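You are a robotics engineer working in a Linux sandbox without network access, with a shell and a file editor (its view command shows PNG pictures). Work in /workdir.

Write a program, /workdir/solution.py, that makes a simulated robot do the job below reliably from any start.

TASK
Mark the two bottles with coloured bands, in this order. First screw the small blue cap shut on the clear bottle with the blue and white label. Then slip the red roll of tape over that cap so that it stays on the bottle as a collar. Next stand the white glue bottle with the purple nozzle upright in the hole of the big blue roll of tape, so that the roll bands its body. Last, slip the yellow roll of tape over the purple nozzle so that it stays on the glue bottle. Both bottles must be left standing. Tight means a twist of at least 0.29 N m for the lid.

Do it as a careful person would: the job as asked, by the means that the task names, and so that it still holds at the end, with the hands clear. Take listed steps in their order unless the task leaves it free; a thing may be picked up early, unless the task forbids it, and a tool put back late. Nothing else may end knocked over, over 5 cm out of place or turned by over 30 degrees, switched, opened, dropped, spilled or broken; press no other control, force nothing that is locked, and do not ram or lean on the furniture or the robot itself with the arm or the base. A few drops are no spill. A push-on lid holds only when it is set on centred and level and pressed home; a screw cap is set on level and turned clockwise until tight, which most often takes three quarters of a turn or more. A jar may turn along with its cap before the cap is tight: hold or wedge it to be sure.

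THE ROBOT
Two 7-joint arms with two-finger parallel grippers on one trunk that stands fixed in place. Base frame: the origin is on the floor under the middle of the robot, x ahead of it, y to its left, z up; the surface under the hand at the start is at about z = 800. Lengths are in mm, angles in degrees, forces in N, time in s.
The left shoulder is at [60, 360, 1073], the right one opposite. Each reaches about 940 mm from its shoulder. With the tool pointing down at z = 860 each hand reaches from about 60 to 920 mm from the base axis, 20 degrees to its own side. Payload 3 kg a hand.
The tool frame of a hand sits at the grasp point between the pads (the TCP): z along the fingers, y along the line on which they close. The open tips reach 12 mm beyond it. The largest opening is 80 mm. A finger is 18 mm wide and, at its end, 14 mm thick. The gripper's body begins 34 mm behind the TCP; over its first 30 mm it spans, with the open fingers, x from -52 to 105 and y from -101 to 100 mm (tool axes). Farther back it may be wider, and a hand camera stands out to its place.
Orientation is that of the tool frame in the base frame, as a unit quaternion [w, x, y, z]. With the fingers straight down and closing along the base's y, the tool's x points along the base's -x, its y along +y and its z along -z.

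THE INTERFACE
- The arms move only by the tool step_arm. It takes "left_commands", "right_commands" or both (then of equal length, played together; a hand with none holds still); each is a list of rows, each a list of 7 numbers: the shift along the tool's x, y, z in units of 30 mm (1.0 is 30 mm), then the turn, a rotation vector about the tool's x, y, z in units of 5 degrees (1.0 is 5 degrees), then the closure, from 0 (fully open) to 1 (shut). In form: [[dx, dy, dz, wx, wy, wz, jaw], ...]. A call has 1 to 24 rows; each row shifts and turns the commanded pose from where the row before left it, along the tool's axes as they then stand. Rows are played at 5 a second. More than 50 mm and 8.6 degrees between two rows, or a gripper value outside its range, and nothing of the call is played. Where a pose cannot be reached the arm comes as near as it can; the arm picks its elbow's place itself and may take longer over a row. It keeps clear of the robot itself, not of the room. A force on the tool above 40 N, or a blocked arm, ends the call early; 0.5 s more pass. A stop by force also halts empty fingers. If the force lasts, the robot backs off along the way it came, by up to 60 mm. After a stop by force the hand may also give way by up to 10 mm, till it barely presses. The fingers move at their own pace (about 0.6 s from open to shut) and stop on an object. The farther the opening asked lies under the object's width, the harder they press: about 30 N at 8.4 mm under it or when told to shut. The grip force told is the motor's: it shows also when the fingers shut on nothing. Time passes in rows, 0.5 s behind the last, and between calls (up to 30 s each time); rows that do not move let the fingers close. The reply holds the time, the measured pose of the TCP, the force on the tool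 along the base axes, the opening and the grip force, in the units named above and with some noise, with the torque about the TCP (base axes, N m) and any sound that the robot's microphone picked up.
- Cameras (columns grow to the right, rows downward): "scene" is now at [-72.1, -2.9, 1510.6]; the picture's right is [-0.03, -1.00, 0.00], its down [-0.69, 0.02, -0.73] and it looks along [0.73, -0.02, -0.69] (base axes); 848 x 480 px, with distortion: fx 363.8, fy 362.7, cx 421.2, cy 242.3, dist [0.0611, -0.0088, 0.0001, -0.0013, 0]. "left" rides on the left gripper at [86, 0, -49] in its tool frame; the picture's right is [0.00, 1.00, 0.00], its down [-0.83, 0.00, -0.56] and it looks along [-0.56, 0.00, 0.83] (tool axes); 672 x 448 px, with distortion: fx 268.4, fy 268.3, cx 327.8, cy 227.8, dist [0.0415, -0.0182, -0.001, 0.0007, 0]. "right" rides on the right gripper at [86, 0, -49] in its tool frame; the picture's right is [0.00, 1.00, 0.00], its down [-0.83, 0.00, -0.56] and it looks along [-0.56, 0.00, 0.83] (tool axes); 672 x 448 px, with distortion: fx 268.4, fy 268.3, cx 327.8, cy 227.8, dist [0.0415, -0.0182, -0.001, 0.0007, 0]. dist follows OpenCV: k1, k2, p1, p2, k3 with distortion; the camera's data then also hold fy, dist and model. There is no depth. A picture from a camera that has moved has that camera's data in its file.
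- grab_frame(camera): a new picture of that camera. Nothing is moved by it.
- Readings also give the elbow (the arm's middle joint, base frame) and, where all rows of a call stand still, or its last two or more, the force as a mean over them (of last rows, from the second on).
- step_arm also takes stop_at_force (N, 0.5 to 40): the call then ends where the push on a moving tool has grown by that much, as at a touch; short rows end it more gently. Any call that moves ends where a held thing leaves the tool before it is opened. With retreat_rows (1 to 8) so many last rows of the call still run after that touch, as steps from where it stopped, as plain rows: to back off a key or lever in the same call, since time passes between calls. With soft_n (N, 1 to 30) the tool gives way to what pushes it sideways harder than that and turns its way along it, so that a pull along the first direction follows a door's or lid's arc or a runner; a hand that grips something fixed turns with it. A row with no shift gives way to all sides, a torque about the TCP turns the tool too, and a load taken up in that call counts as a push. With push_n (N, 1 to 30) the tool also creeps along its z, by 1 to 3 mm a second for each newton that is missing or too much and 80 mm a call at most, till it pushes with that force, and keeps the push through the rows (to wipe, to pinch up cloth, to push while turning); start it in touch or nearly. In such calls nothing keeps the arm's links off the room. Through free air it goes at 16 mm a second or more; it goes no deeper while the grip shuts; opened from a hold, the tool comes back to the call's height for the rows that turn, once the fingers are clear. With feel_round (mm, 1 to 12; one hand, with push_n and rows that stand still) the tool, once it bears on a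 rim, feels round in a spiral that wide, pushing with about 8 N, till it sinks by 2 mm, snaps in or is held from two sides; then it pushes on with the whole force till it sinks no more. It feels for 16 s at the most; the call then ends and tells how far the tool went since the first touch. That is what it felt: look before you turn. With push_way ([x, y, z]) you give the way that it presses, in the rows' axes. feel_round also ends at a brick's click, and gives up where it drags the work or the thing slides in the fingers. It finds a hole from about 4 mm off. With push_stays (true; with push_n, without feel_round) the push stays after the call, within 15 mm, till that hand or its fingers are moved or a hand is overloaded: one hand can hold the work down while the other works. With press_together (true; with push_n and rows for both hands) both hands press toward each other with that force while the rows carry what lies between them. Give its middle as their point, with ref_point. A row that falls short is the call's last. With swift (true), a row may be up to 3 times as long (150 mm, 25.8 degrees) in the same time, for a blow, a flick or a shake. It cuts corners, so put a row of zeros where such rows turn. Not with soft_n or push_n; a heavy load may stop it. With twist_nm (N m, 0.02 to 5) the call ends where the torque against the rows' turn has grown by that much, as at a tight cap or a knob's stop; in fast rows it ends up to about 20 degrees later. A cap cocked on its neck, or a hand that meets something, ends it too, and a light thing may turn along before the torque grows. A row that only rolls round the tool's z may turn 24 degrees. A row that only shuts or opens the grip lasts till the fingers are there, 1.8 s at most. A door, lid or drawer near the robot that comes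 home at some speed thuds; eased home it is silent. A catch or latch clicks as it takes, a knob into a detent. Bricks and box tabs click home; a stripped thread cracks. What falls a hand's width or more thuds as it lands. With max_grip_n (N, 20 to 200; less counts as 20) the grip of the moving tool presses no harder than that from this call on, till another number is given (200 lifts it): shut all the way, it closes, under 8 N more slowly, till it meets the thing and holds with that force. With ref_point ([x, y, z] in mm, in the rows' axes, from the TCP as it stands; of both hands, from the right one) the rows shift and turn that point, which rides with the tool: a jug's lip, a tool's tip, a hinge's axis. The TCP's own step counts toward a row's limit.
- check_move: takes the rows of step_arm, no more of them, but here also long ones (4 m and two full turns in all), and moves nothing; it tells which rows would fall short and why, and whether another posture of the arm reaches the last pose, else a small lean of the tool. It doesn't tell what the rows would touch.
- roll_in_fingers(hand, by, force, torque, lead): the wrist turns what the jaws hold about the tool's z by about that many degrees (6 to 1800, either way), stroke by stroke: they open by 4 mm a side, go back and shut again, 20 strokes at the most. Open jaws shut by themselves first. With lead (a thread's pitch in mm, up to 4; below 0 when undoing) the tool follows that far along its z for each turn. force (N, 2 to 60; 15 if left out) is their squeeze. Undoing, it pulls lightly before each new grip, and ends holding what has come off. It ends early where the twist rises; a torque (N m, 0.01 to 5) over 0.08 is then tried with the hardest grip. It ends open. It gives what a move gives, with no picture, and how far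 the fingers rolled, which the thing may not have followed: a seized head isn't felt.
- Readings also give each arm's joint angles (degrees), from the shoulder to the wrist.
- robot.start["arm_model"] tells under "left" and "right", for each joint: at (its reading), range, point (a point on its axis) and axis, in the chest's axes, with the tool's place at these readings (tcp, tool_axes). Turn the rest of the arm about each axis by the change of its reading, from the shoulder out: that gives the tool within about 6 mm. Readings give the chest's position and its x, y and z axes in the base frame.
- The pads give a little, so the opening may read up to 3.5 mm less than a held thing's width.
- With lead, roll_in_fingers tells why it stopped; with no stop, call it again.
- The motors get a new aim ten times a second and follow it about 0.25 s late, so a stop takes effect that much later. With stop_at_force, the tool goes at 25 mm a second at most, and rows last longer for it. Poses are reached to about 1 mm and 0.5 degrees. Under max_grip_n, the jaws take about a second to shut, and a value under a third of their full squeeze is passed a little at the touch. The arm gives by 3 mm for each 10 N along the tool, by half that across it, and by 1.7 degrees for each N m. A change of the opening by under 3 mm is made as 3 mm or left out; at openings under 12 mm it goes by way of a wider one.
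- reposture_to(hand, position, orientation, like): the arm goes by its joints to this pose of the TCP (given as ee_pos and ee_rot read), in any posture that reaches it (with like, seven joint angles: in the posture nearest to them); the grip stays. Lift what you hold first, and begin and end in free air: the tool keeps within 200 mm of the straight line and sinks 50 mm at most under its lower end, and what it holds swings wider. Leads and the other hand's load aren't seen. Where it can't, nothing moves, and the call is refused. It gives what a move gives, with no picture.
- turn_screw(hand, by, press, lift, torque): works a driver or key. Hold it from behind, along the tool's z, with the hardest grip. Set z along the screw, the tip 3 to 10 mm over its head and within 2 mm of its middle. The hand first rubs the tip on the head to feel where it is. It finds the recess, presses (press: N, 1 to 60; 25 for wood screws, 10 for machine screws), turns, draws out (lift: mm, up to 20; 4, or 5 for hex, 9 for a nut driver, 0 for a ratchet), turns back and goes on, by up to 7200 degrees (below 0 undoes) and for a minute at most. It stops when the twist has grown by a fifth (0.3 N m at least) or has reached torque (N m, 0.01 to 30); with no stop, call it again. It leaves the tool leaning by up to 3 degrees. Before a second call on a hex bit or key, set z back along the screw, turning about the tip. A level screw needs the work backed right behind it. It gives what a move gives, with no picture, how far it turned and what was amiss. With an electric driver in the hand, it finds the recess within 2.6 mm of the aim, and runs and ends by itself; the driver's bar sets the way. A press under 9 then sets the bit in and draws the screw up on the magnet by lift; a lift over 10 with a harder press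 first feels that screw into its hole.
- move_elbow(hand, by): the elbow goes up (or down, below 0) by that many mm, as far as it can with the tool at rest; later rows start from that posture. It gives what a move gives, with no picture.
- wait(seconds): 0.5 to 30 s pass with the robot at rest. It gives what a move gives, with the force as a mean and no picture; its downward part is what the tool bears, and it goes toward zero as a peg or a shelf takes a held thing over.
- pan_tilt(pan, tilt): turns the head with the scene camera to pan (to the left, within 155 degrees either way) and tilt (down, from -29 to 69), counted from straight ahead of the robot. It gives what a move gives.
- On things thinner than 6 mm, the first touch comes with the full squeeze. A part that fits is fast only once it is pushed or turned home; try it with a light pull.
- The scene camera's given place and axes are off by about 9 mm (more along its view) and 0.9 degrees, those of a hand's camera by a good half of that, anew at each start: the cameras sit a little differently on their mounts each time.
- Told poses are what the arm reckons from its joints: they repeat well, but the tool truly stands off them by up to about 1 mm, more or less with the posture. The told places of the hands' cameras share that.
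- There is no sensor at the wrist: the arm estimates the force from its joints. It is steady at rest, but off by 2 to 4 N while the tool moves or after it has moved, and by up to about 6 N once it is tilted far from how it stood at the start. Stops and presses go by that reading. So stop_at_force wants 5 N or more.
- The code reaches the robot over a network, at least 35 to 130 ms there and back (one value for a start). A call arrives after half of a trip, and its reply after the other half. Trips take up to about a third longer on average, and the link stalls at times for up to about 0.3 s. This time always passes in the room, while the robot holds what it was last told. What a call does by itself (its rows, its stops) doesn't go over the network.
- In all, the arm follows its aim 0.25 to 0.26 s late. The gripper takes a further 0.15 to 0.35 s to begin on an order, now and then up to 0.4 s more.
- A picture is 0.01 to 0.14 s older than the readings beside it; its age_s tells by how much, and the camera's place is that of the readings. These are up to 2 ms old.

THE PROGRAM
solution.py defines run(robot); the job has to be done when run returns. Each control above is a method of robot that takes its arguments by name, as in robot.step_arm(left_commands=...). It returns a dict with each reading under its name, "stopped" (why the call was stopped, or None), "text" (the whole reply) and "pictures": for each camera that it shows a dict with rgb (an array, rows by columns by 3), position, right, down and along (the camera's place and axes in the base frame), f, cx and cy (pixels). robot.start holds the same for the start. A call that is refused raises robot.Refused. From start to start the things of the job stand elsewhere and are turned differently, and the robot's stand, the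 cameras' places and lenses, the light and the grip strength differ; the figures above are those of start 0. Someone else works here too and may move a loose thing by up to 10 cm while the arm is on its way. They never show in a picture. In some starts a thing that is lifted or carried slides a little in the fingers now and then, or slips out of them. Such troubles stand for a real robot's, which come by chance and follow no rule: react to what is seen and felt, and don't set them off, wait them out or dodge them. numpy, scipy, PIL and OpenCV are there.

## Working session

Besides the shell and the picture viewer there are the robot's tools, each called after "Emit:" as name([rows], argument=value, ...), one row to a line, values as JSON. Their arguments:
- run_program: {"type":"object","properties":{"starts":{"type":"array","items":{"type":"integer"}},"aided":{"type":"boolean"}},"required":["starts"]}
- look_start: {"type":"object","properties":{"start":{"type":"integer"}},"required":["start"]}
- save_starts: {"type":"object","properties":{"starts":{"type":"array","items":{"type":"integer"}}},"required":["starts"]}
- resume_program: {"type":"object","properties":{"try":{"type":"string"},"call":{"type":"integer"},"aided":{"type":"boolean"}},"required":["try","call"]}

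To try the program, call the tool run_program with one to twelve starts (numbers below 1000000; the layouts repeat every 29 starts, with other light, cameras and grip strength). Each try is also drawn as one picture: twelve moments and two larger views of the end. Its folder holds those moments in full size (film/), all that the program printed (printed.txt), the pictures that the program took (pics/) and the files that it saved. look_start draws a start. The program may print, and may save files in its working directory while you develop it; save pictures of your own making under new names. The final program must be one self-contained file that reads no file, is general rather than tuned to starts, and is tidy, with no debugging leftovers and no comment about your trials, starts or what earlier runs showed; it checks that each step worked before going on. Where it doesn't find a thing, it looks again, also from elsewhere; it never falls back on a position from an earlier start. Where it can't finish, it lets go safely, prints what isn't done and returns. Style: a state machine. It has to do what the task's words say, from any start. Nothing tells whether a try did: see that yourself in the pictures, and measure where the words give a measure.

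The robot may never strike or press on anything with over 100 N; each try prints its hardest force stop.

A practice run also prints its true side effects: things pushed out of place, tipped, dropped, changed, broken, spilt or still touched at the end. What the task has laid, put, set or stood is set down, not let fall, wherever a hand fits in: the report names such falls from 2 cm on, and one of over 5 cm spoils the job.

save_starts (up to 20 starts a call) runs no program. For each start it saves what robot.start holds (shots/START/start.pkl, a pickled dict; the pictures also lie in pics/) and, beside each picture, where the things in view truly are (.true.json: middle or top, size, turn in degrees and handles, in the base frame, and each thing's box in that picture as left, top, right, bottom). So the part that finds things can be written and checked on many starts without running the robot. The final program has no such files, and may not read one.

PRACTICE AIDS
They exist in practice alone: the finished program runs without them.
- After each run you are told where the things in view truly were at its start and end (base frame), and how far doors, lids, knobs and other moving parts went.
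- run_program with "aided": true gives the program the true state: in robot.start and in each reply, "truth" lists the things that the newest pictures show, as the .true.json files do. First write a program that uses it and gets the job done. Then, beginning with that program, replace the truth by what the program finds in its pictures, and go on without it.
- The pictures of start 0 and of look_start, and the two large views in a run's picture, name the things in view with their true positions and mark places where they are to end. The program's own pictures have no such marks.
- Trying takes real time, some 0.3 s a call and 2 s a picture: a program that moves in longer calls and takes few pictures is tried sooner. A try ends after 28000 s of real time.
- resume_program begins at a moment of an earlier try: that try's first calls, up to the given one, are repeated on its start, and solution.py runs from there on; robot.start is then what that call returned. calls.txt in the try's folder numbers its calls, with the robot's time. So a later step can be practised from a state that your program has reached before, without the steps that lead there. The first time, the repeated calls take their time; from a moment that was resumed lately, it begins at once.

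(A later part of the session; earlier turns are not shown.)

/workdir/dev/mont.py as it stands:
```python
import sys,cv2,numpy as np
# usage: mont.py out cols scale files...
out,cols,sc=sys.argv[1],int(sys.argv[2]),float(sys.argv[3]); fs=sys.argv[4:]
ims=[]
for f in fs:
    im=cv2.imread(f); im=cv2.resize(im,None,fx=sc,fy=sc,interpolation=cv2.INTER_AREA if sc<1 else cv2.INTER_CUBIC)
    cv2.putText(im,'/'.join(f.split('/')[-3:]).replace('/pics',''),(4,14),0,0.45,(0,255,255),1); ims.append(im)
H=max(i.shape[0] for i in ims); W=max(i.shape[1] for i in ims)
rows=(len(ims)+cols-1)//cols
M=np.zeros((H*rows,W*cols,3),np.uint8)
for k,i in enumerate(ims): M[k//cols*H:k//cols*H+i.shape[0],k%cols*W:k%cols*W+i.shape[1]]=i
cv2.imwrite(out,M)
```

```bash
cd /workdir && cat src/30_bench.py src/40_plan.py
```

```text
# ---------------------------------------------------------------------------------- planning

@dataclass(frozen=True)
class Thing:
    label: str
    solids: tuple           # stacked cylinders (radius, bottom, top) that cover it
    width: float            # between the pads
    grip: float             # the height of the TCP over its foot
    mark: float             # the height of what the camera aims at

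    @property
    def radius(self):
        return self.solids[0][0]

    @property
    def height(self):
        return self.solids[-1][2]

    @property
    def opening(self):
        return min(self.width + 26, 80)

    @property
    def points(self):
        return np.vstack([circle(r, z)[::5] for r, *ends in self.solids for z in np.linspace(*ends, 3)])


THINGS = {
    "cap": Thing("blue cap", ((14, 0, 16),), 28, 16, 16),
    "bottle": Thing("clear bottle", ((28, 0, 108), (22, 108, 120), (14.5, 120, 153)), 28, 151, 135),
    "red": Thing("red roll", ((31, 0, 19),), 62, 16, 19),
    "yellow": Thing("yellow roll", ((31, 0, 19),), 62, 16, 19),
    "big": Thing("big blue roll", ((56, 0, 25),), 18, 22, 25),
    "glue": Thing("glue bottle", ((34, 0, 105), (24, 105, 120), (15, 120, 152), (13, 152, 175)), 30, 147, 150),
}
CLEAR = TABLE + 235         # a TCP at this height is above all things
CLUTTER_TOP = TABLE + 60
LEANS = (0, -15, 15, -30, 30, -45, 45)


class Bench:
    """Where the things are, and where the bench is bare."""
    CELL = 5.0
    CORNER = np.array([400.0, -800.0])

    def __init__(self):
        self.poses = {}
        self.other_arm = None
        self.edge = 0.0
        self.free = np.full((160, 320), 99.0, np.float32)

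    def chart(self, views):
        """Works out, for each spot, how far the nearest clutter or edge is."""
        cells = np.indices(self.free.shape).transpose(1, 2, 0) * self.CELL + self.CORNER
        points = np.dstack([cells, np.full(self.free.shape, TABLE)])
        shown, bare = np.zeros(self.free.shape), np.zeros(self.free.shape)
        for view in views:
            for name in self.poses:
                view = view.without(self.poses[name].points(THINGS[name].points * 1.1))
            uv = view.project(points)
            rgb = sample(view.rgb, uv)
            rays = view.picture["position"] - points
            steep = (rays[..., 2] / np.linalg.norm(rays, axis=2)) ** 4
            shown += steep * view.shows(uv)
            bare += steep * view.shows(uv) * (rgb.min(2) > 0.42) * (rgb.min(2) > 0.8 * rgb.max(2))
        taken = cv2.morphologyEx(np.uint8(bare < 0.4 * shown), cv2.MORPH_OPEN, np.ones((2, 2), np.uint8))
        self.free = cv2.distanceTransform(1 - taken, cv2.DIST_L2, 5) * self.CELL
        self.edge = self.CORNER[0] + self.CELL * np.median(np.argmax(self.free > 15, axis=0))

    def bare(self, points):
        """The width of the bare bench round points."""
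        return sample(self.free, ((points[..., :2] - self.CORNER) / self.CELL)[..., ::-1])

    def clutter_gap(self, cover):
        """How far balls stay from the clutter; what lies before the bench's edge is no clutter."""
        gap = np.maximum(self.bare(cover), cover[..., 2] - CLUTTER_TOP) - cover[..., 3]
        return np.where(cover[..., 0] > self.edge + 30, gap, 99)

    def gap(self, cover, names):
        """How far balls stay from the things named."""
        gap = np.full(cover.shape[:-1], 99.0)
        for name in names:
            pose = self.poses[name]
            own = (cover[..., :3] - pose.foot) @ pose.axes
            level = np.hypot(own[..., 0], own[..., 1])
            for radius, bottom, top in THINGS[name].solids:
                out, over = level - radius, np.maximum(bottom - own[..., 2], own[..., 2] - top)
                apart_by = np.hypot(np.maximum(out, 0), np.maximum(over, 0)) + np.minimum(np.maximum(out, over), 0)
                gap = np.minimum(gap, apart_by - cover[..., 3])
        return gap

    def supposing(self, other_arm=None, **poses):
        """The bench as it would be with things elsewhere, or with the other arm over it."""
        bench = copy(self)
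        bench.poses, bench.other_arm = {**self.poses, **poses}, other_arm
        return bench

    def spots(self, name, around, within):
        """Free spots for a thing on the bare bench, the nearest to a point first."""
        ticks = np.arange(-within, within + 1, 20.0)
        shifts = [(x, y, 0) for x in ticks for y in ticks if np.hypot(x, y) <= within]
        points, radius = at_height(around, TABLE) + shifts, THINGS[name].radius
        gap = self.gap(balls(points + 10 * UP, radius), set(self.poses) - {name})
        roomy = (self.bare(points) > radius + 18) & (gap > 30)
        return sorted(points[roomy], key=lambda point: apart(point, around))

    def rate(self, arm, stances, opening, near=(), load=None, margin=5):
        """A rating for each stance, -inf where it can't be taken; the hand may come close to the things in near."""
        ratings = np.full(len(stances), -np.inf)
        q, room = arm.model.inverse(stances)
        reached = np.flatnonzero(room > margin - 5)
        if not len(reached):
            return ratings
        cover = arm.model.body(q[reached], opening)
        near = set(near) - {load and load.name}
        others = set(self.poses) - near - {load and load.name}
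        gap, clutter = self.gap(cover, others).min(1), self.clutter_gap(cover).min(1)
        if load:
            own = load.pose.points(THINGS[load.name].points)
            held = np.array([balls(own @ stances[i].axes.T + stances[i].position, 0) for i in reached])
            gap = np.minimum(gap, self.gap(held, others).min(1))
            clutter = np.minimum(clutter, self.clutter_gap(held).min(1))
            clutter[held[..., 0].mean(1) < self.edge] = 0
        if self.other_arm is not None:
            other = self.other_arm
            spans = [(cdist(own[:, :3], other[:, :3]) - own[:, 3:] - other[:, 3]).min() for own in cover]
            gap = np.minimum(gap, np.array(spans) - 5)
        height = cover[..., 2] - cover[..., 3] - TABLE
        possible = (gap > margin) & (height[:, :FINGER_BALLS].min(1) > 0.5) & (height[:, FINGER_BALLS:].min(1) > 4) \
            & (self.gap(cover[:, FINGER_BALLS:], near).min(1) > margin - 4)
        rating = 1.5 * np.minimum(gap, 30) + 2 * np.clip(clutter, 0, 10) + 0.8 * np.minimum(room[reached], 15)
        ratings[reached[possible]] = rating[possible]
        return ratings

    def rate_yaws(self, arm, point, lean, opening, visit, near=(), load=None):
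        """The stances at a point with their ratings; visit gives the stances that have to go with one."""
        sites = [Stance(point, yaw, lean) for yaw in arm.yaws]
        ratings = self.rate(arm, [s for site in sites for s in visit(site)], opening, near, load)
        strain = np.abs(arm.yaws - bearing(arm.model.shoulder, point) + arm.side * 30)
        return sites, ratings.reshape(len(sites), -1).min(1) - 0.03 * strain

    def route(self, arm, goal, heights):
        """Stances that lead up, across and down to a goal, as low and as straight as is safe."""
        start = arm.stance
        middle = (start.position + goal.position) / 2
        aside = np.cross(UP, heading(bearing(start.position, goal.position)))
        inward = heading(bearing(middle, arm.model.shoulder))
        best, best_rating = None, -np.inf
        for height in heights:
            first, last = (s.at_height(max(height, s.position[2])) for s in (start, goal))
            for shift in (0 * aside, 70 * aside, -70 * aside, 140 * aside, -140 * aside, 100 * inward, 200 * inward):
                spot = at_height(middle + shift, max(first.position[2], last.position[2]))
                across = [replace(first, position=spot), replace(last, position=spot), last] if shift.any() else [last]
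                rating = self.rate(arm, between(first, across, 25, 15), arm.opening, load=arm.load, margin=0).min()
                rating = min(rating, 65) - 0.04 * np.linalg.norm(shift) - 0.15 * (height - heights[0])
                if rating > best_rating:
                    best, best_rating = [first, *across, goal], rating
                if best_rating >= 62:
                    return best
        if best is None:
            raise Setback(f"there is no free way for the {arm.hand} hand")
        return best


@dataclass(frozen=True)
class Step:
    """One thing to be put on a base or, as an errand, on a spot of the bench."""
    thing: str
    base: str = None
    seat: float = 0.0       # the height of the thing's foot over the bench when it is in place
    rim: float = 4.0        # the height at which its foot can first touch the base
    rise: float = 0.0       # how far over the base's mark the TCP is for aiming
    play: float = 4.0       # how far off the middle it still goes on
    aside: float = 0.0      # how far to the side it is held for aiming, where it would hide the base
    spot: tuple = None


STEPS = (Step("cap", "bottle", 138.5, 148, 75, 0.7), Step("red", "bottle", 121, 152, 85, 2.8),
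         Step("glue", "big", 0, 28, 134, 2.0, 112), Step("yellow", "glue", 121, 175, 80, 3.0))


@dataclass
class Load:
    """A held thing, in the tool frame: where it is, and where the camera saw it at that time."""
    name: str
    pose: Pose
    yaw: float              # of the hand when it took the thing
    seen: Pose = None

    @property
    def lean(self):
        """The lean of the hand that holds the thing upright."""
        x, _, z = self.pose.axes[:, 2]
        return float(np.degrees(np.arctan2(-x, -z)))


@dataclass(frozen=True)
class Tightening:
    """One hand holds the bottle; the other turns the cap in strokes of an arc, each from the same stance."""
    holder: Arm
    hold: Stance
    turner: Arm
    site: Stance
    arc: float


class Planner(Bench):
    """Chooses hands and stances for the steps of the job."""
    HOLD = 93               # the height at which the bottle's body is held from the side

    def __init__(self, arms):
        super().__init__()
        self.arms = arms
        self.failures = Counter()       # how often each kind of grasp has led to a setback

    def mark(self, name):
        return self.poses[name].points(UP * THINGS[name].mark)

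    def grip_point(self, name):
        return self.poses[name].points(UP * THINGS[name].grip)

    def seat(self, step):
        return at_height(self.poses[step.base].foot if step.base else step.spot, TABLE + step.seat)

    def best_views(self, arm, name, stances, like):
        """Up to three unlike stances from which the camera sees a thing, the one most like a given stance first."""
        cameras = np.array([s.position + s.axes @ CAMERA for s in stances])
        lines = np.linspace(cameras, self.mark(name), 12, axis=1)
        others = set(self.poses) - {name, arm.load and arm.load.name}
        blocked = self.gap(np.dstack([lines, np.full(lines.shape[:2], 12)]), others).min(1) < 0
        unlike = [np.hypot(s.yaw - like.yaw, s.lean - like.lean) + apart(s.position, arm.position) / 15 for s in stances]
        ratings = self.rate(arm, stances, 80, load=arm.load) - 30 * blocked - 0.7 * np.array(unlike)
        best = []
        while len(best) < 3 and ratings.max() > -np.inf:
            best.append(stances[np.argmax(ratings)])
            ratings[np.linalg.norm(cameras - cameras[np.argmax(ratings)], axis=1) < 70] = -np.inf
        return best

    def viewpoints(self, arm, name, like):
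        """Stances above all things from which an empty hand sees one."""
        mark = self.mark(name)
        rise = max(CLEAR - mark[2], 100)
        stances = [Stance(mark, yaw, lean).sighting(mark, rise) for yaw in arm.yaws for lean in LEANS]
        return self.best_views(arm, name, stances, like)

    def aiming_points(self, arm, step, site):
        """Stances from which a hand with a load sees its base."""
        stances = [replace(site, yaw=yaw).sighting(self.mark(step.base), step.rise).shifted(aside * heading(yaw + 90))
                   for yaw in arm.yaws for aside in {-step.aside, step.aside}]
        return self.best_views(arm, step.base, stances, site)

    def pick_stance(self, arm, name, lean):
        """The best stance with that lean for picking a thing up, and its rating."""
        def visit(site):
            look = site.sighting(self.mark(name), 75)
            halfway = replace(site, position=(look.position + site.position) / 2 + 15 * UP)
            return [site, site.shifted(30 * UP), site.at_height(CLEAR), halfway, look, arm.gate(site)]

        sites, ratings = self.rate_yaws(arm, self.grip_point(name), lean, THINGS[name].opening, visit, [name])
        return sites[np.argmax(ratings)], ratings.max()

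    def place_stance(self, arm, step, load):
        """The best stance for putting a held thing in place, and its rating; the bottle is to face as it did."""
        def carrying(seat):
            return seat.shifted(-seat.axes @ load.pose.foot)

        def visit(seat):
            site = carrying(seat)
            aiming = [site.sighting(self.mark(step.base), step.rise)] if step.base and not step.aside else []
            return [site.shifted(4 * UP), site.shifted(45 * UP), site.at_height(CLEAR), *aiming]

        near = [step.base] if step.base else []
        seats, ratings = self.rate_yaws(arm, self.seat(step), load.lean, THINGS[step.thing].opening, visit, near, load)
        ratings -= (2 if step.thing == "bottle" else 0.02) * np.abs(arm.yaws - load.yaw)
        return carrying(seats[np.argmax(ratings)]), ratings.max()

    def transfer(self, step):
        """The arm and the stance for picking a thing up so that it can also be put in place, or None."""
        best, best_rating = None, -np.inf
        for arm, lean in itertools.product(self.arms, LEANS):
            site, rating = self.pick_stance(arm, step.thing, lean)
            if rating > -np.inf:
                pose = Pose(self.poses[step.thing].foot, turned(UP * site.yaw)).within(site.position, site.axes)
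                rating += self.place_stance(arm, step, Load(step.thing, pose, site.yaw))[1]
                rating -= 0.6 * abs(lean) + 8 * self.failures[step.thing, arm.hand, lean] ** 2
                if rating > best_rating:
                    best, best_rating = (arm, site), rating
        return best

    def errand(self, name, helps):
        """A step that brings a thing to a spot between the arms where the test helps is passed, or None."""
        foot, tried = self.poses[name].foot, []
        spots = self.spots(name, (self.edge + 100, 0), 260)
        spots.sort(key=lambda s: max(apart(s, arm.model.shoulder) for arm in self.arms) + 0.3 * apart(s, foot))
        for spot in spots:
            if len(tried) < 40 and all(apart(spot, other) > 25 for other in tried + [foot]):
                tried.append(spot)
                step = Step(name, spot=tuple(spot))
                if helps(self.supposing(**{name: Pose.upright(spot)})) and self.transfer(step):
                    return step
        return None

    def way_back(self, name, home):
        """A step that brings a thing back to where it stood, or close by; or None."""
        steps = (Step(name, spot=tuple(spot)) for spot in [home, *self.spots(name, home, 20)])
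        return next((step for step in steps if self.transfer(step)), None)

    def way_down(self, arm):
        """A step that sets the held thing down where it came from or on a free spot; or None."""
        name = arm.load.name
        spots = self.spots(name, self.poses[name].foot, 60)[:5] + self.spots(name, arm.position, 200)[::4]
        steps = (Step(name, spot=tuple(spot)) for spot in spots)
        return next((step for step in steps if self.place_stance(arm, step, arm.load)[1] > 20), None)

    @staticmethod
    def way_in(hold):
        """The stances by which a hand comes down beside the bottle and closes in on its axis from the side."""
        before = hold.shifted(-70 * heading(hold.yaw) + 20 * UP)
        return [before.at_height(CLEAR + 45), before, hold.shifted(-5 * heading(hold.yaw))]

    def best_stroke(self, arm):
        """The rating, the first stance and the arc of the best clockwise stroke on the cap."""
        strokes = []
        for lean in (0, 15, 30):
            sites = [Stance(self.grip_point("bottle"), yaw, lean) for yaw in np.sort(arm.yaws)[::-1]]
            ratings = self.rate(arm, sites, 44, ["bottle"])
            for i, site in enumerate(sites):
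                lowest = np.minimum.accumulate(ratings[i:i + 7])
                strokes += [(lowest[n] + 6 * n - 0.4 * lean, site, 15 * n) for n in range(3, len(lowest))]
        return max(strokes, key=lambda stroke: stroke[0])

    def tightening(self):
        """The best way for the two hands to turn the cap tight, or None."""
        best, best_rating = None, 100
        for holder, turner in (self.arms, self.arms[::-1]):
            holds, ratings = self.rate_yaws(holder, self.poses["bottle"].points(UP * self.HOLD), 75, 80,
                                            lambda s: [*self.way_in(s), holder.gate(s)], ["bottle"])
            ratings -= [8 * self.failures["hold", holder.hand, hold.yaw] ** 2 for hold in holds]
            for i in np.argsort(-ratings)[:min(3, np.isfinite(ratings).sum())]:
                body = holder.model.body(holder.model.inverse(self.way_in(holds[i])[-1:])[0], 56)[0]
                rating, site, arc = self.supposing(body).best_stroke(turner)
                if rating + ratings[i] > best_rating:
                    best, best_rating = Tightening(holder, holds[i], turner, site, arc), rating + ratings[i]
        return best
```

```bash
cd /workdir && cat dev/tail.py dev/sum.py dev/show.py dev/ed.py dev/lib.py; ls runs | tail -15
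```

```text
# ======== DEBUG TAIL (development only) ========
np.set_printoptions(precision=1, suppress=True, linewidth=190)
import builtins as _b, traceback as _tb
def print(*a):
    with open('log.txt', 'a') as f: _b.print(*a, file=f)
    if str(a[0]).split(':')[0] in State.__members__ or str(a[0]).startswith(('END', 'Not ')): _b.print(*a)
_T = {}; _N = [0]; _JOB = [None]; _LOG = []
def _name(t):
    n = t['name']
    if n == 'insulating tape':
        c = np.array(t['centre'])
        if c[0] > 985: return None
        if 'red' in _T and 'yellow' in _T:
            return min(('red', 'yellow'), key=lambda k: np.linalg.norm(_T[k]['centre'] - c) - (400 if _JOB[0] and any(a.load and a.load.name == k and np.linalg.norm(a.position - c) < 40 for a in _JOB[0].arms) else 0))
        return 'red' if c[1] > 0 else 'yellow'
    return {'alcohol bottle': 'bottle', 'glue bottle': 'glue', 'masking tape': 'big', 'lid': 'cap'}.get(n)
def _truth(r):
    for t in r.get('truth') or []:
        n = _name(t)
        if not n or 'centre' not in t: continue
        t = dict(t, centre=np.array(t['centre'], float))
        held = [a for a in (_JOB[0].arms if _JOB[0] else []) if a.load and a.load.name == n]
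        if held:
            a = held[0]; b = a.load.pose.carried(a.position, a.axes).points(UP * THINGS[n].height / 2)
            d = t['centre'] - b
            if _LOG[-1:] == [] or _LOG[-1][0] is not a.load or np.linalg.norm(_LOG[-1][1] - d) > 1.6 or abs(_LOG[-1][2] - t['tilt']) > 1.5:
                print(f"      #{_N[0]} HELD {n} true-believed {d} tilt {t['tilt']} w {a.opening}"); _LOG.append((a.load, d, t['tilt']))
        elif n in _T and (np.linalg.norm(_T[n]['centre'] - t['centre']) > 2.5 or abs(_T[n]['tilt'] - t['tilt']) > 2):
            print(f"      #{_N[0]} TRUE {n} {_T[n]['centre']} -> {t['centre']} tilt {t['tilt']}")
        _T[n] = t
_call = Link.call
def _c(self, control, **k):
    _N[0] += 1
    r = _call(self, control, **k); _truth(r)
    if r.get('stopped'):
        h = 'left' if 'left hand' in r['stopped'] else 'right'
        print(f"      #{_N[0]} stop at {r[h + '_ee_pos']} {'' if 'as much as was asked' in r['stopped'] else str(r['stopped'])[:130]}")
    i = r['text'].find('sound')
    if i >= 0: print(f"      #{_N[0]} {r['text'][i:i+70]!r}")
    return r
Link.call = _c
def _p(self, camera):
    _N[0] += 1
    r = self.robot.grab_frame(camera=camera); _truth(r)
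    return r['pictures'][camera]
Link.picture = _p
def _wrap(cls, name, after):
    f = getattr(cls, name)
    def g(self, *a, **k):
        r = f(self, *a, **k); after(self, r, *a, **k); return r
    setattr(cls, name, g)
def _before(cls, name):
    f = getattr(cls, name)
    def g(self, *a, **k):
        print(f"#{_N[0]} t={self.link.readings['time_s']:.0f} {name.upper()}"); return f(self, *a, **k)
    setattr(cls, name, g)
def _err(job, n): return (job.bench.poses[n].foot[:2] - _T[n]['centre'][:2]) if n in _T else job.bench.poses[n].foot
def _st(s): return f"({s.position} yaw {s.yaw:.0f} lean {s.lean:.0f})"
for _s in State:
    if hasattr(Job, _s.name.lower()): _before(Job, _s.name.lower())
_wrap(Job, 'survey', lambda j, r: print('   ', {n: str(_err(j, n)) for n in j.bench.poses}, [a.mount for a in j.arms]))
_wrap(Job, 'find', lambda j, r, v, n: print(f"    #{_N[0]} find {n} " + ('none' if r is None else f"off {apart(r.pose.foot, j.bench.poses[n].foot):.1f} worth {r.worth:.2f} err {r.pose.foot[:2] - (_T[n]['centre'][:2] if n in _T else 0)}")))
_wrap(Job, 'shows', lambda j, r, v, n, *a: r or print(f"    #{_N[0]} does not show {n}"))
_wrap(Job, 'check_load', lambda j, r, a, v, b: r or print(f"    #{_N[0]} SLID, lean now {a.load.lean:.1f}"))
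_ts = Job.take_stock
def _take_stock(j, found):
    print('    found', {n: (len(g), round(support(g), 2)) for n, g in found.items()}); r = _ts(j, found); print('    placed', j.placed, 'missing', r)
    if j.link.robot.start['time_s'] > 1 and 'red' in j.placed: j.tight = True
    return r
Job.take_stock = _take_stock
_wrap(Planner, 'transfer', lambda j, r, s: j is _JOB[0].bench and print('    plan', s.thing, s.spot and np.array(s.spot), r and (r[0].hand, _st(r[1]))))
_wrap(Planner, 'tightening', lambda j, r: j is _JOB[0].bench and print('    plan', r and (r.holder.hand, _st(r.hold), _st(r.site), r.arc)))
def _hp(j, r, arm, view, name, guess):
    if r is guess: print(f'    #{_N[0]} held: none'); return
    a, b = (p.carried(arm.position, arm.axes) for p in (r, guess)); g = UP * THINGS[name].grip
    print(f"    #{_N[0]} held {name} seen-guess {(a.points(g) - b.points(g)) @ turned(UP * arm.stance.yaw)} tilt {a.tilt:.1f} grip {arm.read('grip_force')} w {arm.opening}")
_wrap(Job, 'held_pose', _hp)
def _stk(j, r, s, arc):
    print(f"    #{_N[0]} stroke {sum(arc):.0f} twist {r:.3f} rel {(_T['cap']['yaw'] - _T['bottle']['yaw']) % 360 if 'cap' in _T and 'bottle' in _T else 0} bottle {_T.get('bottle', {}).get('yaw')} grip {_G[0]}")
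_wrap(Job, 'stroke', _stk)
_G = [0]
_fo = Arm.follow
def _follow(a, goals, *x, **k):
    r = _fo(a, goals, *x, **k); d = a.position - goals[-1].position; e = turn_of(goals[-1].axes.T @ a.axes)
    if not r and (np.linalg.norm(d) > 3.5 or np.linalg.norm(e) > 1.5): print(f"      #{_N[0]} OFF {d} {e} {a.joints}")
    return r
Arm.follow = _follow
_sj = Arm.set_jaws
def _set(a, o, **k):
    if o: _G[0] = float(a.read('grip_force'))
    _sj(a, o, **k)
Arm.set_jaws = _set
_lw = Arm.lower
def _lower(a, goal):
    z = a.position[2]; n = _N[0]; r = _lw(a, goal)
    print(f"    #{_N[0]} LOWER {a.load.name} pushes {_N[0] - n} ends {a.position[2] - goal.position[2] - 10:.1f} force {a.read('force')}"); return r
Arm.lower = _lower
_wrap(Job, 'start_thread', lambda j, r, a: print('    threaded to', _st(a.stance)))
def run(robot):
    job = _JOB[0] = Job(robot); _truth(robot.start)
    job.run()
    print('END', job.setbacks, job.link.readings['time_s'], _N[0], job.placed, job.tight)
import sys,glob,re
for d in sorted(glob.glob(f'/workdir/runs/{sys.argv[1]}_start*'),key=lambda d:int(d.split('start')[1])):
    L=open(d+'/log.txt').read().splitlines(); print('==',d.split('/')[-1])
    last=''
    for i,l in enumerate(L):
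        if re.match(r'(SURVEY|FETCH|PLACE|VERIFY|HOLD|TURN|RECOVER|GIVE_UP|RIGHT):',l):
            h=[x for x in L[max(0,i-3):i] if 'HELD' in x or ' stop at' in x]
            print('  ',l[:75].replace('did not arrive: stopped in','').replace('hand','h'),'|',' '.join(re.sub(r' +',' ',x.split('stopped')[0]) for x in h)[:130])
        elif 'SLID' in l: print('  ',re.sub(r' +',' ',L[i-1])[:80],l.strip())
        elif 'HELD' in l and 'left the tool' not in L[min(i+1,len(L)-1)]:
            v=[float(x) for x in re.search(r'\[(.*?)\]',l).group(1).split()]
            if abs(v[2])>1.8 and 'bottle' not in l or max(map(abs,v))>3.5 or int(re.search(r'tilt (\d+)',l).group(1))>2: print('  ',re.sub(r' +',' ',l))
        elif re.search(r'find \w+ off (\d\d+)',l): print('  ',l.strip()[:70])
        elif 'held: none' in l or 'find' in l and 'none' in l and not re.search('find (bottle|big|glue) none',l) or 'missing' in l and 'None' not in l: print('  ',l.strip())
        elif 'sound' in l or ' OFF ' in l: print('  ',l.strip()[:90])
    print('  ',' '.join(f"{l.split()[2][0]}{l.split()[4]}:{l.split()[6]}" for l in L if 'LOWER' in l),'twist',' '.join(l.split()[4][:4]+'@'+l.split()[6][:-2] for l in L if ' stroke ' in l),[l.split()[-1] for l in L if ' stroke ' in l][-1:],L[-1][:22])
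import sys,subprocess; sys.path.insert(0,'/workdir/dev')
from cam import picfile
# usage: show.py cols scale run:call,call ...
fs=[picfile(a.split(':')[0],int(c)) for a in sys.argv[3:] for c in a.split(':')[1].split(',')]
subprocess.run(['python3','/workdir/dev/mont.py','/workdir/v/a.png',sys.argv[1],sys.argv[2],*fs])
def sub(path, old, new):
    path='/workdir/'+path
    s=open(path).read(); assert s.count(old)==1, (path, old, s.count(old)); open(path,'w').write(s.replace(old,new))
def method(path, name, new):
    """replace a method (4-space indented def) by new text"""
    import re
    path='/workdir/'+path; s=open(path).read()
    m=re.search(r'^    def '+name+r'\(.*?\n(?=\n    (def |@|# )|\n\n\S|\Z)', s, re.S|re.M); assert m,(path,name)
    open(path,'w').write(s[:m.start()]+new+s[m.end():])
import sys,glob,json,time,pickle; sys.path.insert(0,'dev')
exec(''.join(open(f).read() for f in sorted(glob.glob('src/*.py'))))
from cam import load
np.set_printoptions(precision=1,suppress=True,linewidth=190)
def tname(t):
    n=t['name']
    if n=='insulating tape': return 'red' if t['centre'][1]>0 else 'yellow'
    return {'alcohol bottle':'bottle','glue bottle':'glue','masking tape':'big','lid':'cap'}.get(n)
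def layout(st):
    T={}
    for c in ('scene','left','right'):
        for t in json.load(open(f'shots/{st}/pics/000_{c}.true.json'))['things']:
            if tname(t): T[tname(t)]=np.array(t['centre'][:2])
    T.setdefault('cap',np.array([770,150.]))
    return T
class Fake:
    def __init__(s,st): s.start=pickle.load(open(f'shots/{st}/start.pkl','rb'))
def draw(v,ss,sc=1):
    im=cv2.resize(v.picture['rgb'][:,:,::-1],None,fx=sc,fy=sc,interpolation=cv2.INTER_CUBIC)
    for s in ss:
        own,n,_=v.outline(SHAPES[s.name],s.pose)
        for p in v.project(s.pose.points(own)): cv2.circle(im,tuple(np.round((p+.5)*sc-.5).astype(int)),0,(0,0,255),-1)
        for p in s.found: cv2.circle(im,tuple(np.round((p+.5)*sc-.5).astype(int)),0,(0,255,0),-1)
        if len(s.found): cv2.putText(im,f'{s.name} {s.quality:.2f}',tuple((s.found.min(0)*sc).astype(int)),0,.4,(0,255,255))
    return im
021_start15
022_start15
023_start31
024_start29
024_start32
024_start34
024_start35
024_start37
024_start39
024_start40
024_start41
024_start42
024_start44
024_start45
024_start46
```

```bash
cd /workdir && sed -n '/VERIFY/,$p' runs/024_start32/log.txt | head -120; head -5 runs/024_start32/log.txt; ls runs/024_start32 runs/024_start32/film
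```

```text
#58 t=104 VERIFY
#60 t=106 HOLD
    plan None
    plan bottle [640.  40. 800.] ('left', '([799.3  99.7 951. ] yaw -45 lean 15)')
#60 t=106 FETCH
    plan bottle [640.  40. 800.] ('left', '([799.3  99.7 951. ] yaw -45 lean 15)')
    #64 find bottle off 1.8 worth 0.80 err [ 0.9 -1.9]
    #66 find bottle off 0.3 worth 0.89 err [ 0.6 -1.9]
    #71 held bottle seen-guess [-1.   0.2  0.9] tilt 2.1 grip 0.1 w 53.6
    #73 held bottle seen-guess [-0.1 -0.8  0.2] tilt 2.4 grip 27.3 w 27.0
#73 t=122 PLACE
      #74 HELD bottle true-believed [-0.5  1.4 -2.5] tilt 0 w 27.0
      #74 TRUE cap [799.  99. 946.] -> [640.  42. 958.] tilt 0
      #75 TRUE cap [640.  42. 958.] -> [640.  42. 946.] tilt 0
      #75 stop at [640.3, 41.3, 950.7] 
      #76 stop at [640.5, 41.7, 950.8] 
    #76 LOWER bottle pushes 2 ends 0.1 force [ 0.6 -0.1  2.4]
#78 t=133 VERIFY
#80 t=134 HOLD
    plan ('left', '([640.  40. 893.] yaw -75 lean 75)', '([640.  40. 951.] yaw 135 lean 0)', 60)
    #85 find bottle off 3.1 worth 0.59 err [-1.2  0.9]
#89 t=151 TURN
    #92 find bottle off 0.5 worth 1.00 err [-0.9  1.3]
    #101 stroke 60 twist 0.054 rel 284.0 bottle -146.0 grip 27.3
    #107 stroke 60 twist -0.041 rel 224.0 bottle -146.0 grip 27.2
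    #115 stroke 60 twist -0.045 rel 165.0 bottle -147.0 grip 27.2
    #123 stroke 60 twist 0.345 rel 140.0 bottle -150.0 grip 26.9
    #141 stroke 24 twist 0.495 rel 140.0 bottle -150.0 grip 26.8
    plan bottle [799.3  99.7 800. ] ('left', '([639.1  43.3 951. ] yaw -60 lean 15)')
#147 t=248 FETCH
    plan bottle [799.3  99.7 800. ] ('left', '([639.1  43.3 951. ] yaw -60 lean 15)')
    #150 find bottle off 0.6 worth 0.71 err [-0.1 -1.2]
    #152 find bottle off 0.2 worth 0.66 err [-0.3 -1.4]
    #158 held bottle seen-guess [ 2.7 -0.1 -1.1] tilt 2.1 grip 0.1 w 53.8
    #160 held bottle seen-guess [ 0.5 -0.7  0. ] tilt 1.9 grip 26.8 w 26.6
#160 t=264 PLACE
      #161 HELD bottle true-believed [-21.5 -13.  -14.9] tilt 27 w 0.0
      #161 TRUE cap [638.  43. 944.] -> [707.  69. 937.] tilt 27
      #161 stop at [701.2, 64.7, 964.2] stopped in row 7 (left hand): the held thing left the tool; the commanded pose is now the measured one
PLACE: the left hand did not arrive: stopped in row 7 (left hand): the held thing left the tool; the commanded pose is now the measured one
#161 t=266 RECOVER
      #162 HELD bottle true-believed [-24.2 -18.7 -14.9] tilt 27 w 0.0
      #162 TRUE cap [707.  69. 937.] -> [701.  66. 937.] tilt 27
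#164 t=272 SURVEY
    found {'cap': (5, 0.75), 'capped': (3, 0.38), 'red': (11, 9.52), 'yellow': (8, 6.93), 'glue': (6, 4.81), 'big': (11, 9.67)}
    placed {'cap'} missing None
    plan bottle [799.3  99.7 800. ] ('left', '([698.3  62.6 951. ] yaw -60 lean 15)')
    {'bottle': '[21.3 16.6]', 'glue': '[0.2 0.1]', 'big': '[1.2 0.1]', 'red': '[ 0.2 -0.3]', 'yellow': '[1.  0.1]'} [array([ 2.9,  0.6,  0.9, -0.3,  0.1,  0.2]), array([ 0.7, -0.1,  2.1, -0.6, -0.2,  0.2])]
#194 t=315 FETCH
    plan bottle [799.3  99.7 800. ] ('left', '([698.3  62.6 951. ] yaw -60 lean 15)')
    #199 find bottle none
    #201 find bottle none
    #203 find bottle none
FETCH: the clear bottle is not in sight
#203 t=337 RECOVER
#206 t=343 SURVEY
    found {'cap': (5, 0.75), 'capped': (3, 0.4), 'red': (11, 9.55), 'yellow': (8, 6.86), 'glue': (6, 4.8), 'big': (11, 9.59)}
    placed {'cap'} missing None
    plan bottle [799.3  99.7 800. ] ('left', '([698.1  68.6 951. ] yaw -60 lean 30)')
    {'bottle': '[21.1 22.6]', 'glue': '[ 0.2 -0.1]', 'big': '[1.3 0. ]', 'red': '[ 0.3 -0.4]', 'yellow': '[1. 0.]'} [array([ 2.9,  0.6,  0.9, -0.3,  0.1,  0.2]), array([ 0.7, -0.1,  2.1, -0.6, -0.2,  0.2])]
#236 t=384 FETCH
    plan bottle [799.3  99.7 800. ] ('left', '([698.1  68.6 951. ] yaw -60 lean 30)')
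    #241 find bottle none
    #243 find bottle none
    #245 find bottle none
FETCH: the clear bottle is not in sight
#245 t=408 RECOVER
#248 t=414 SURVEY
    found {'cap': (4, 0.58), 'capped': (3, 0.43), 'red': (11, 9.57), 'yellow': (8, 6.83), 'glue': (6, 4.77), 'big': (11, 9.7)}
    placed {'cap'} missing None
    plan bottle [799.3  99.7 800. ] ('right', '([697.8  68.7 951. ] yaw 45 lean 30)')
    {'bottle': '[20.8 22.7]', 'glue': '[0.2 0.2]', 'big': '[1.2 0.1]', 'red': '[ 0.1 -0.5]', 'yellow': '[ 1. -0.]'} [array([ 2.9,  0.6,  0.9, -0.3,  0.1,  0.2]), array([ 0.7, -0.1,  2.1, -0.6, -0.2,  0.2])]
#278 t=455 FETCH
    plan bottle [799.3  99.7 800. ] ('right', '([697.8  68.7 951. ] yaw 45 lean 30)')
    #282 find bottle none
    #284 find bottle none
    #286 find bottle none
FETCH: the clear bottle is not in sight
#286 t=477 RECOVER
#289 t=484 SURVEY
    found {'cap': (5, 0.7), 'capped': (2, 0.32), 'red': (11, 9.63), 'yellow': (8, 6.94), 'glue': (6, 4.75), 'big': (11, 9.91)}
    placed {'cap'} missing None
    plan bottle [799.3  99.7 800. ] ('left', '([698.2  65.7 951. ] yaw -60 lean 30)')
    {'bottle': '[21.2 19.7]', 'glue': '[0.3 0.1]', 'big': '[1.4 0.1]', 'red': '[ 0.2 -0.4]', 'yellow': '[ 1.1 -0. ]'} [array([ 2.9,  0.6,  0.9, -0.3,  0.1,  0.2]), array([ 0.7, -0.1,  2.1, -0.6, -0.2,  0.2])]
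#319 t=525 FETCH
    plan bottle [799.3  99.7 800. ] ('left', '([698.2  65.7 951. ] yaw -60 lean 30)')
    #324 find bottle none
    #326 find bottle none
    #328 find bottle none
FETCH: the clear bottle is not in sight
#328 t=548 RECOVER
#331 t=555 SURVEY
    found {'cap': (5, 0.7), 'capped': (2, 0.35), 'red': (11, 9.54), 'yellow': (8, 6.99), 'glue': (5, 4.65), 'big': (11, 9.73)}
    placed {'cap'} missing None
    plan bottle [799.3  99.7 800. ] ('left', '([698.1  65.8 951. ] yaw -60 lean 45)')
    {'bottle': '[21.1 19.8]', 'glue': '[ 0.3 -0. ]', 'big': '[1.3 0.1]', 'red': '[-0.1 -0.8]', 'yellow': '[1.1 0. ]'} [array([ 2.9,  0.6,  0.9, -0.3,  0.1,  0.2]), array([ 0.7, -0.1,  2.1, -0.6, -0.2,  0.2])]
#361 t=596 FETCH
    plan bottle [799.3  99.7 800. ] ('left', '([698.1  65.8 951. ] yaw -60 lean 45)')
    #366 find bottle none
    #368 find bottle none
    #370 find bottle none
FETCH: the clear bottle is not in sight
#370 t=621 RECOVER
#373 t=627 SURVEY
    found {'cap': (4, 0.71), 'capped': (3, 0.38), 'red': (11, 9.44), 'yellow': (8, 6.89), 'glue': (6, 4.76), 'big': (11, 9.22)}
    placed {'cap'} missing None
    plan bottle [799.3  99.7 800. ] ('right', '([698.   68.7 951. ] yaw 45 lean 30)')
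    {'bottle': '[21.  22.7]', 'glue': '[0.2 0.2]', 'big': '[1.2 0.2]', 'red': '[ 0.2 -0.6]', 'yellow': '[0.9 0.1]'} [array([ 2.9,  0.6,  0.9, -0.3,  0.1,  0.2]), array([ 0.7, -0.1,  2.1, -0.6, -0.2,  0.2])]
#403 t=668 FETCH
    plan bottle [799.3  99.7 800. ] ('right', '([698.   68.7 951. ] yaw 45 lean 30)')
    #407 find bottle none
    #409 find bottle none
    #411 find bottle none
FETCH: the clear bottle is not in sight
#411 t=693 RECOVER
#414 t=700 SURVEY
    found {'cap': (4, 0.58), 'capped': (3, 0.42), 'red': (11, 9.67), 'yellow': (8, 7.03), 'glue': (6, 4.77), 'big': (11, 9.46)}
    placed {'cap'} missing None
    plan bottle [799.3  99.7 800. ] ('left', '([697.8  68.7 951. ] yaw -60 lean 45)')
    {'bottle': '[20.8 22.7]', 'glue': '[0.1 0.3]', 'big': '[1.3 0.2]', 'red': '[ 0.1 -0.4]', 'yellow': '[ 1.  -0.1]'} [array([ 2.9,  0.6,  0.9, -0.3,  0.1,  0.2]), array([ 0.7, -0.1,  2.1, -0.6, -0.2,  0.2])]
#0 t=0 SURVEY
    found {'cap': (11, 7.88), 'neck': (7, 5.66), 'red': (10, 9.72), 'yellow': (7, 6.71), 'glue': (6, 4.22), 'big': (11, 9.75)}
    placed set() missing None
    {'bottle': '[ 0.4 -1.1]', 'glue': '[0.3 0.2]', 'big': '[1.4 0.2]', 'cap': '[-0.2 -0.9]', 'red': '[ 0.  -0.9]', 'yellow': '[1.2 0.1]'} [array([ 2.9,  0.6,  0.9, -0.3,  0.1,  0.2]), array([ 0.7, -0.1,  2.1, -0.6, -0.2,  0.2])]
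#31 t=49 FETCH
runs/024_start32:
calls.txt
film
film.png
log.txt
pics
printed.txt
solution.py

runs/024_start32/film:
00_0s.png
01_40s.png
02_85s.png
03_126s.png
04_180s.png
05_253s.png
06_324s.png
07_455s.png
08_627s.png
09_777s.png
10_921s.png
11_1048s.png
```

View /workdir/runs/024_start32/film.png

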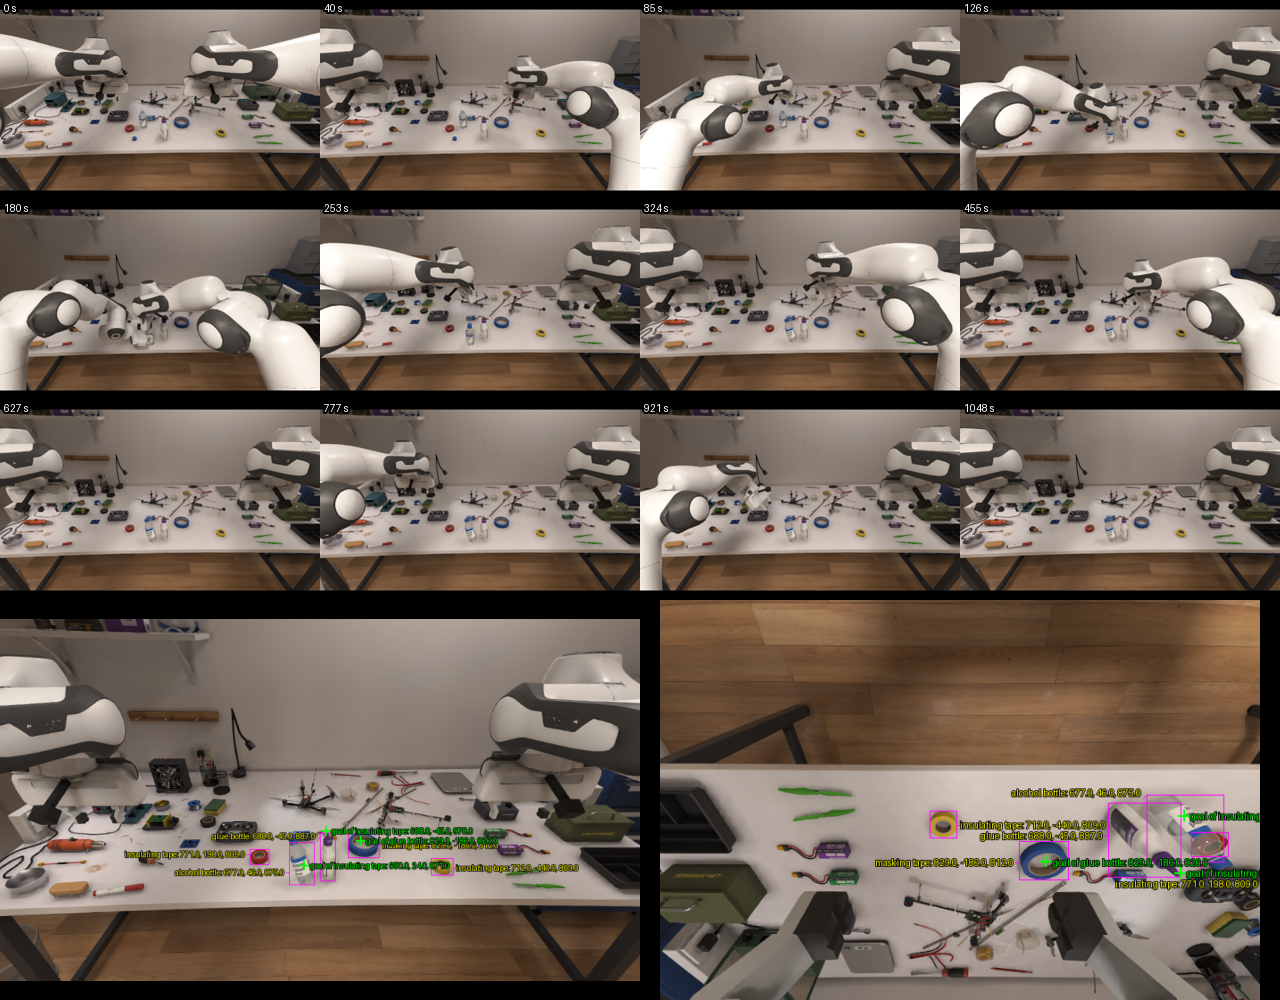

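```bash
cd /workdir && sed -n 158,200p runs/024_start32/calls.txt | cut -c1-170; python3 dev/show.py 3 0.9 024_start32:199,201,203,241,282,284
```

```text
158 262.4 s grab_frame
159 264.1 s step_arm
160 264.1 s grab_frame
161 265.9 s step_arm
162 267.4 s wait
163 270.4 s step_arm
164 272.4 s reposture_to
165 275.2 s step_arm
166 275.2 s grab_frame
167 277.6 s step_arm
168 277.6 s grab_frame
169 280.2 s step_arm
170 280.3 s grab_frame
171 283.3 s step_arm
172 283.3 s grab_frame
173 286.5 s step_arm
174 286.6 s grab_frame
175 288.6 s step_arm
176 288.6 s grab_frame
177 291.6 s step_arm
178 291.6 s grab_frame
179 293.8 s step_arm
180 297.0 s reposture_to
181 298.9 s step_arm
182 299.0 s grab_frame
183 300.6 s step_arm
184 300.6 s grab_frame
185 303.2 s step_arm
186 303.3 s grab_frame
187 306.3 s step_arm
188 306.3 s grab_frame
189 309.5 s step_arm
190 309.6 s grab_frame
191 311.6 s step_arm
192 311.6 s grab_frame
193 314.6 s step_arm
194 314.6 s grab_frame
195 323.9 s step_arm
196 327.1 s reposture_to
197 328.9 s reposture_to
198 331.4 s step_arm
199 331.4 s grab_frame
200 333.9 s step_arm
```

View /workdir/v/a.png

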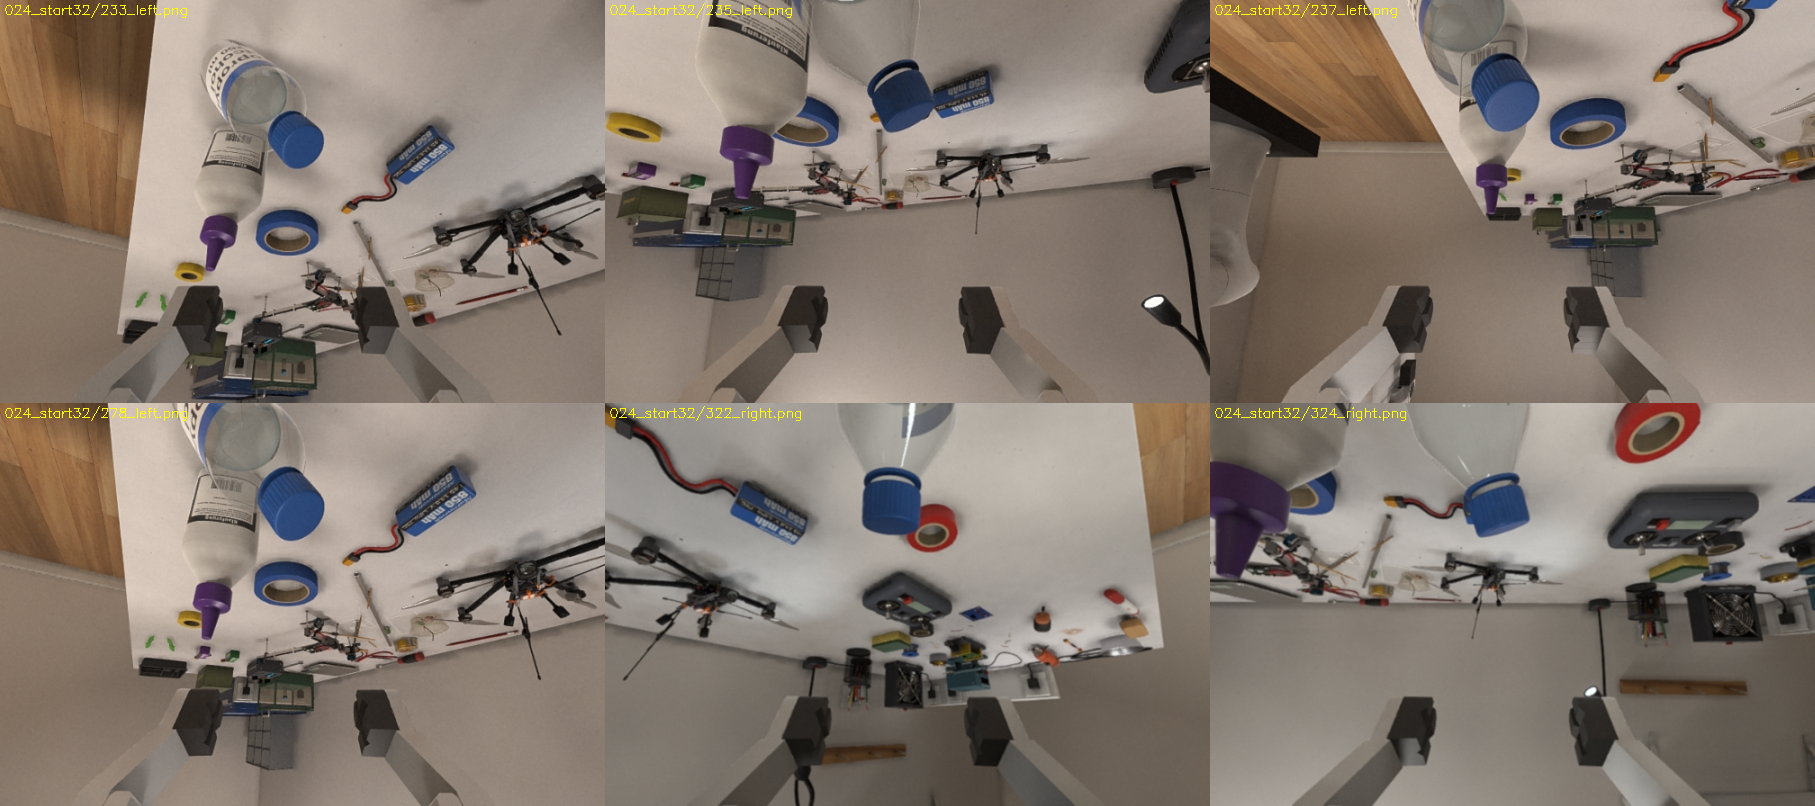

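```bash
cd /workdir && for f in runs/0{18,19,20,21,22,23,24}_start*/log.txt; do grep -n -B4 -A4 "left the tool\|has slipped" $f | grep -i "HELD glue\|HELD bottle" -A2 | cut -c1-150 | sed "s|^|${f:5:11} |"; done | head -70
```

```text
018_start8/ 59-    #155 held glue seen-guess [-2.  -0.1 -2.9] tilt 1.5 grip 0.1 w 56.5
018_start8/ 60-    #157 held glue seen-guess [-0.6 -0.3  0.1] tilt 1.9 grip 37.1 w 29.2
018_start8/ 61-#157 t=279 PLACE
018_start8/ 62-      #158 HELD glue true-believed [-15.4 -29.4 -12.3] tilt 3 w 0.0
018_start8/ 63:      #158 stop at [873.0, -153.1, 959.6] stopped in row 6 (right hand): the held thing left the tool; the commanded pose is now the measured one
018_start8/ 64:PLACE: the right hand did not arrive: stopped in row 6 (right hand): the held thing left the tool; the commanded pose is now the measured one
024_start32 60-    #160 held bottle seen-guess [ 0.5 -0.7  0. ] tilt 1.9 grip 26.8 w 26.6
024_start32 61-#160 t=264 PLACE
024_start32 62-      #161 HELD bottle true-believed [-21.5 -13.  -14.9] tilt 27 w 0.0
024_start32 63-      #161 TRUE cap [638.  43. 944.] -> [707.  69. 937.] tilt 27
024_start32 64:      #161 stop at [701.2, 64.7, 964.2] stopped in row 7 (left hand): the held thing left the tool; the commanded pose is now the measured one
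024_start32 --
024_start32 67-      #162 HELD bottle true-believed [-24.2 -18.7 -14.9] tilt 27 w 0.0
024_start32 68-      #162 TRUE cap [707.  69. 937.] -> [701.  66. 937.] tilt 27
024_start32 69-#164 t=272 SURVEY
```

```bash
cd /workdir && for f in runs/0{18,19,24}_start*/log.txt; do grep -H -B1 "left the tool" $f | grep "HELD" | cut -c6-130; done; for f in runs/0{18,19,24}_start*/log.txt; do grep -H -B1 "SLID" $f | grep "held" | cut -c6-130; done
```

```text
018_start13/log.txt-      #197 HELD red true-believed [  -7.1   27.5 -205.7] tilt 0 w 41.0
018_start13/log.txt-      #250 HELD red true-believed [   0.8    2.1 -156.6] tilt 0 w 37.3
018_start13/log.txt-      #348 HELD yellow true-believed [  -2.5    1.7 -188.7] tilt 0 w 10.9
018_start8/log.txt-      #158 HELD glue true-believed [-15.4 -29.4 -12.3] tilt 3 w 0.0
019_start31/log.txt-      #243 HELD yellow true-believed [ -1.    3.5 -88.2] tilt 0 w 11.2
019_start33/log.txt-      #172 HELD yellow true-believed [ -15.4  -12.1 -172.5] tilt 0 w 9.0
019_start34/log.txt-      #215 HELD yellow true-believed [ 10.4  31.6 -78.9] tilt 0 w 51.0
024_start34/log.txt-      #135 HELD red true-believed [   3.8   13.2 -125.2] tilt 0 w 0.0
024_start34/log.txt-      #234 HELD yellow true-believed [ -1.2   4.5 -88.4] tilt 0 w 11.1
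024_start34/log.txt-      #282 HELD yellow true-believed [  -0.9    0.  -162.2] tilt 0 w 43.0
024_start40/log.txt-      #136 HELD red true-believed [   3.9   20.7 -169.9] tilt 0 w 0.0
024_start40/log.txt-      #237 HELD yellow true-believed [ -6.8   9.3 -97.9] tilt 0 w 0.0
024_start45/log.txt-      #177 HELD yellow true-believed [  13.7  -23.  -213.3] tilt 0 w 44.1
018_start12/log.txt-    #177 held glue seen-guess [ 1.7  1.  -1.5] tilt 0.7 grip 25.8 w 29.0
018_start12/log.txt-    #203 held yellow seen-guess [ 0.1  0.4 -3.8] tilt 2.5 grip 25.4 w 59.4
018_start17/log.txt-    #46 held cap seen-guess [-1.4 -0.6  3. ] tilt 0.2 grip 40.6 w 26.6
018_start18/log.txt-    #46 held cap seen-guess [ 0.2 -0.4 -3.7] tilt 0.2 grip 40.0 w 26.4
018_start6/log.txt-    #44 held cap seen-guess [ 0.2 -0.2 -2.8] tilt 0.6 grip 26.2 w 26.6
018_start8/log.txt-    #46 held cap seen-guess [ 0.1 -0.3 -2.4] tilt 0.6 grip 37.1 w 26.6
019_start31/log.txt-    #48 held cap seen-guess [ 1.2 -0.4 -2.2] tilt 0.7 grip 26.7 w 26.6
024_start32/log.txt-    #48 held cap seen-guess [ 0.2 -0.2 -3. ] tilt 0.6 grip 26.5 w 26.6
024_start34/log.txt-    #50 held cap seen-guess [ 1.3 -0.4 -1.8] tilt 2.0 grip 34.0 w 26.5
024_start40/log.txt-    #46 held cap seen-guess [ 0.  -0.1 -3.6] tilt 1.0 grip 29.9 w 26.4
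```

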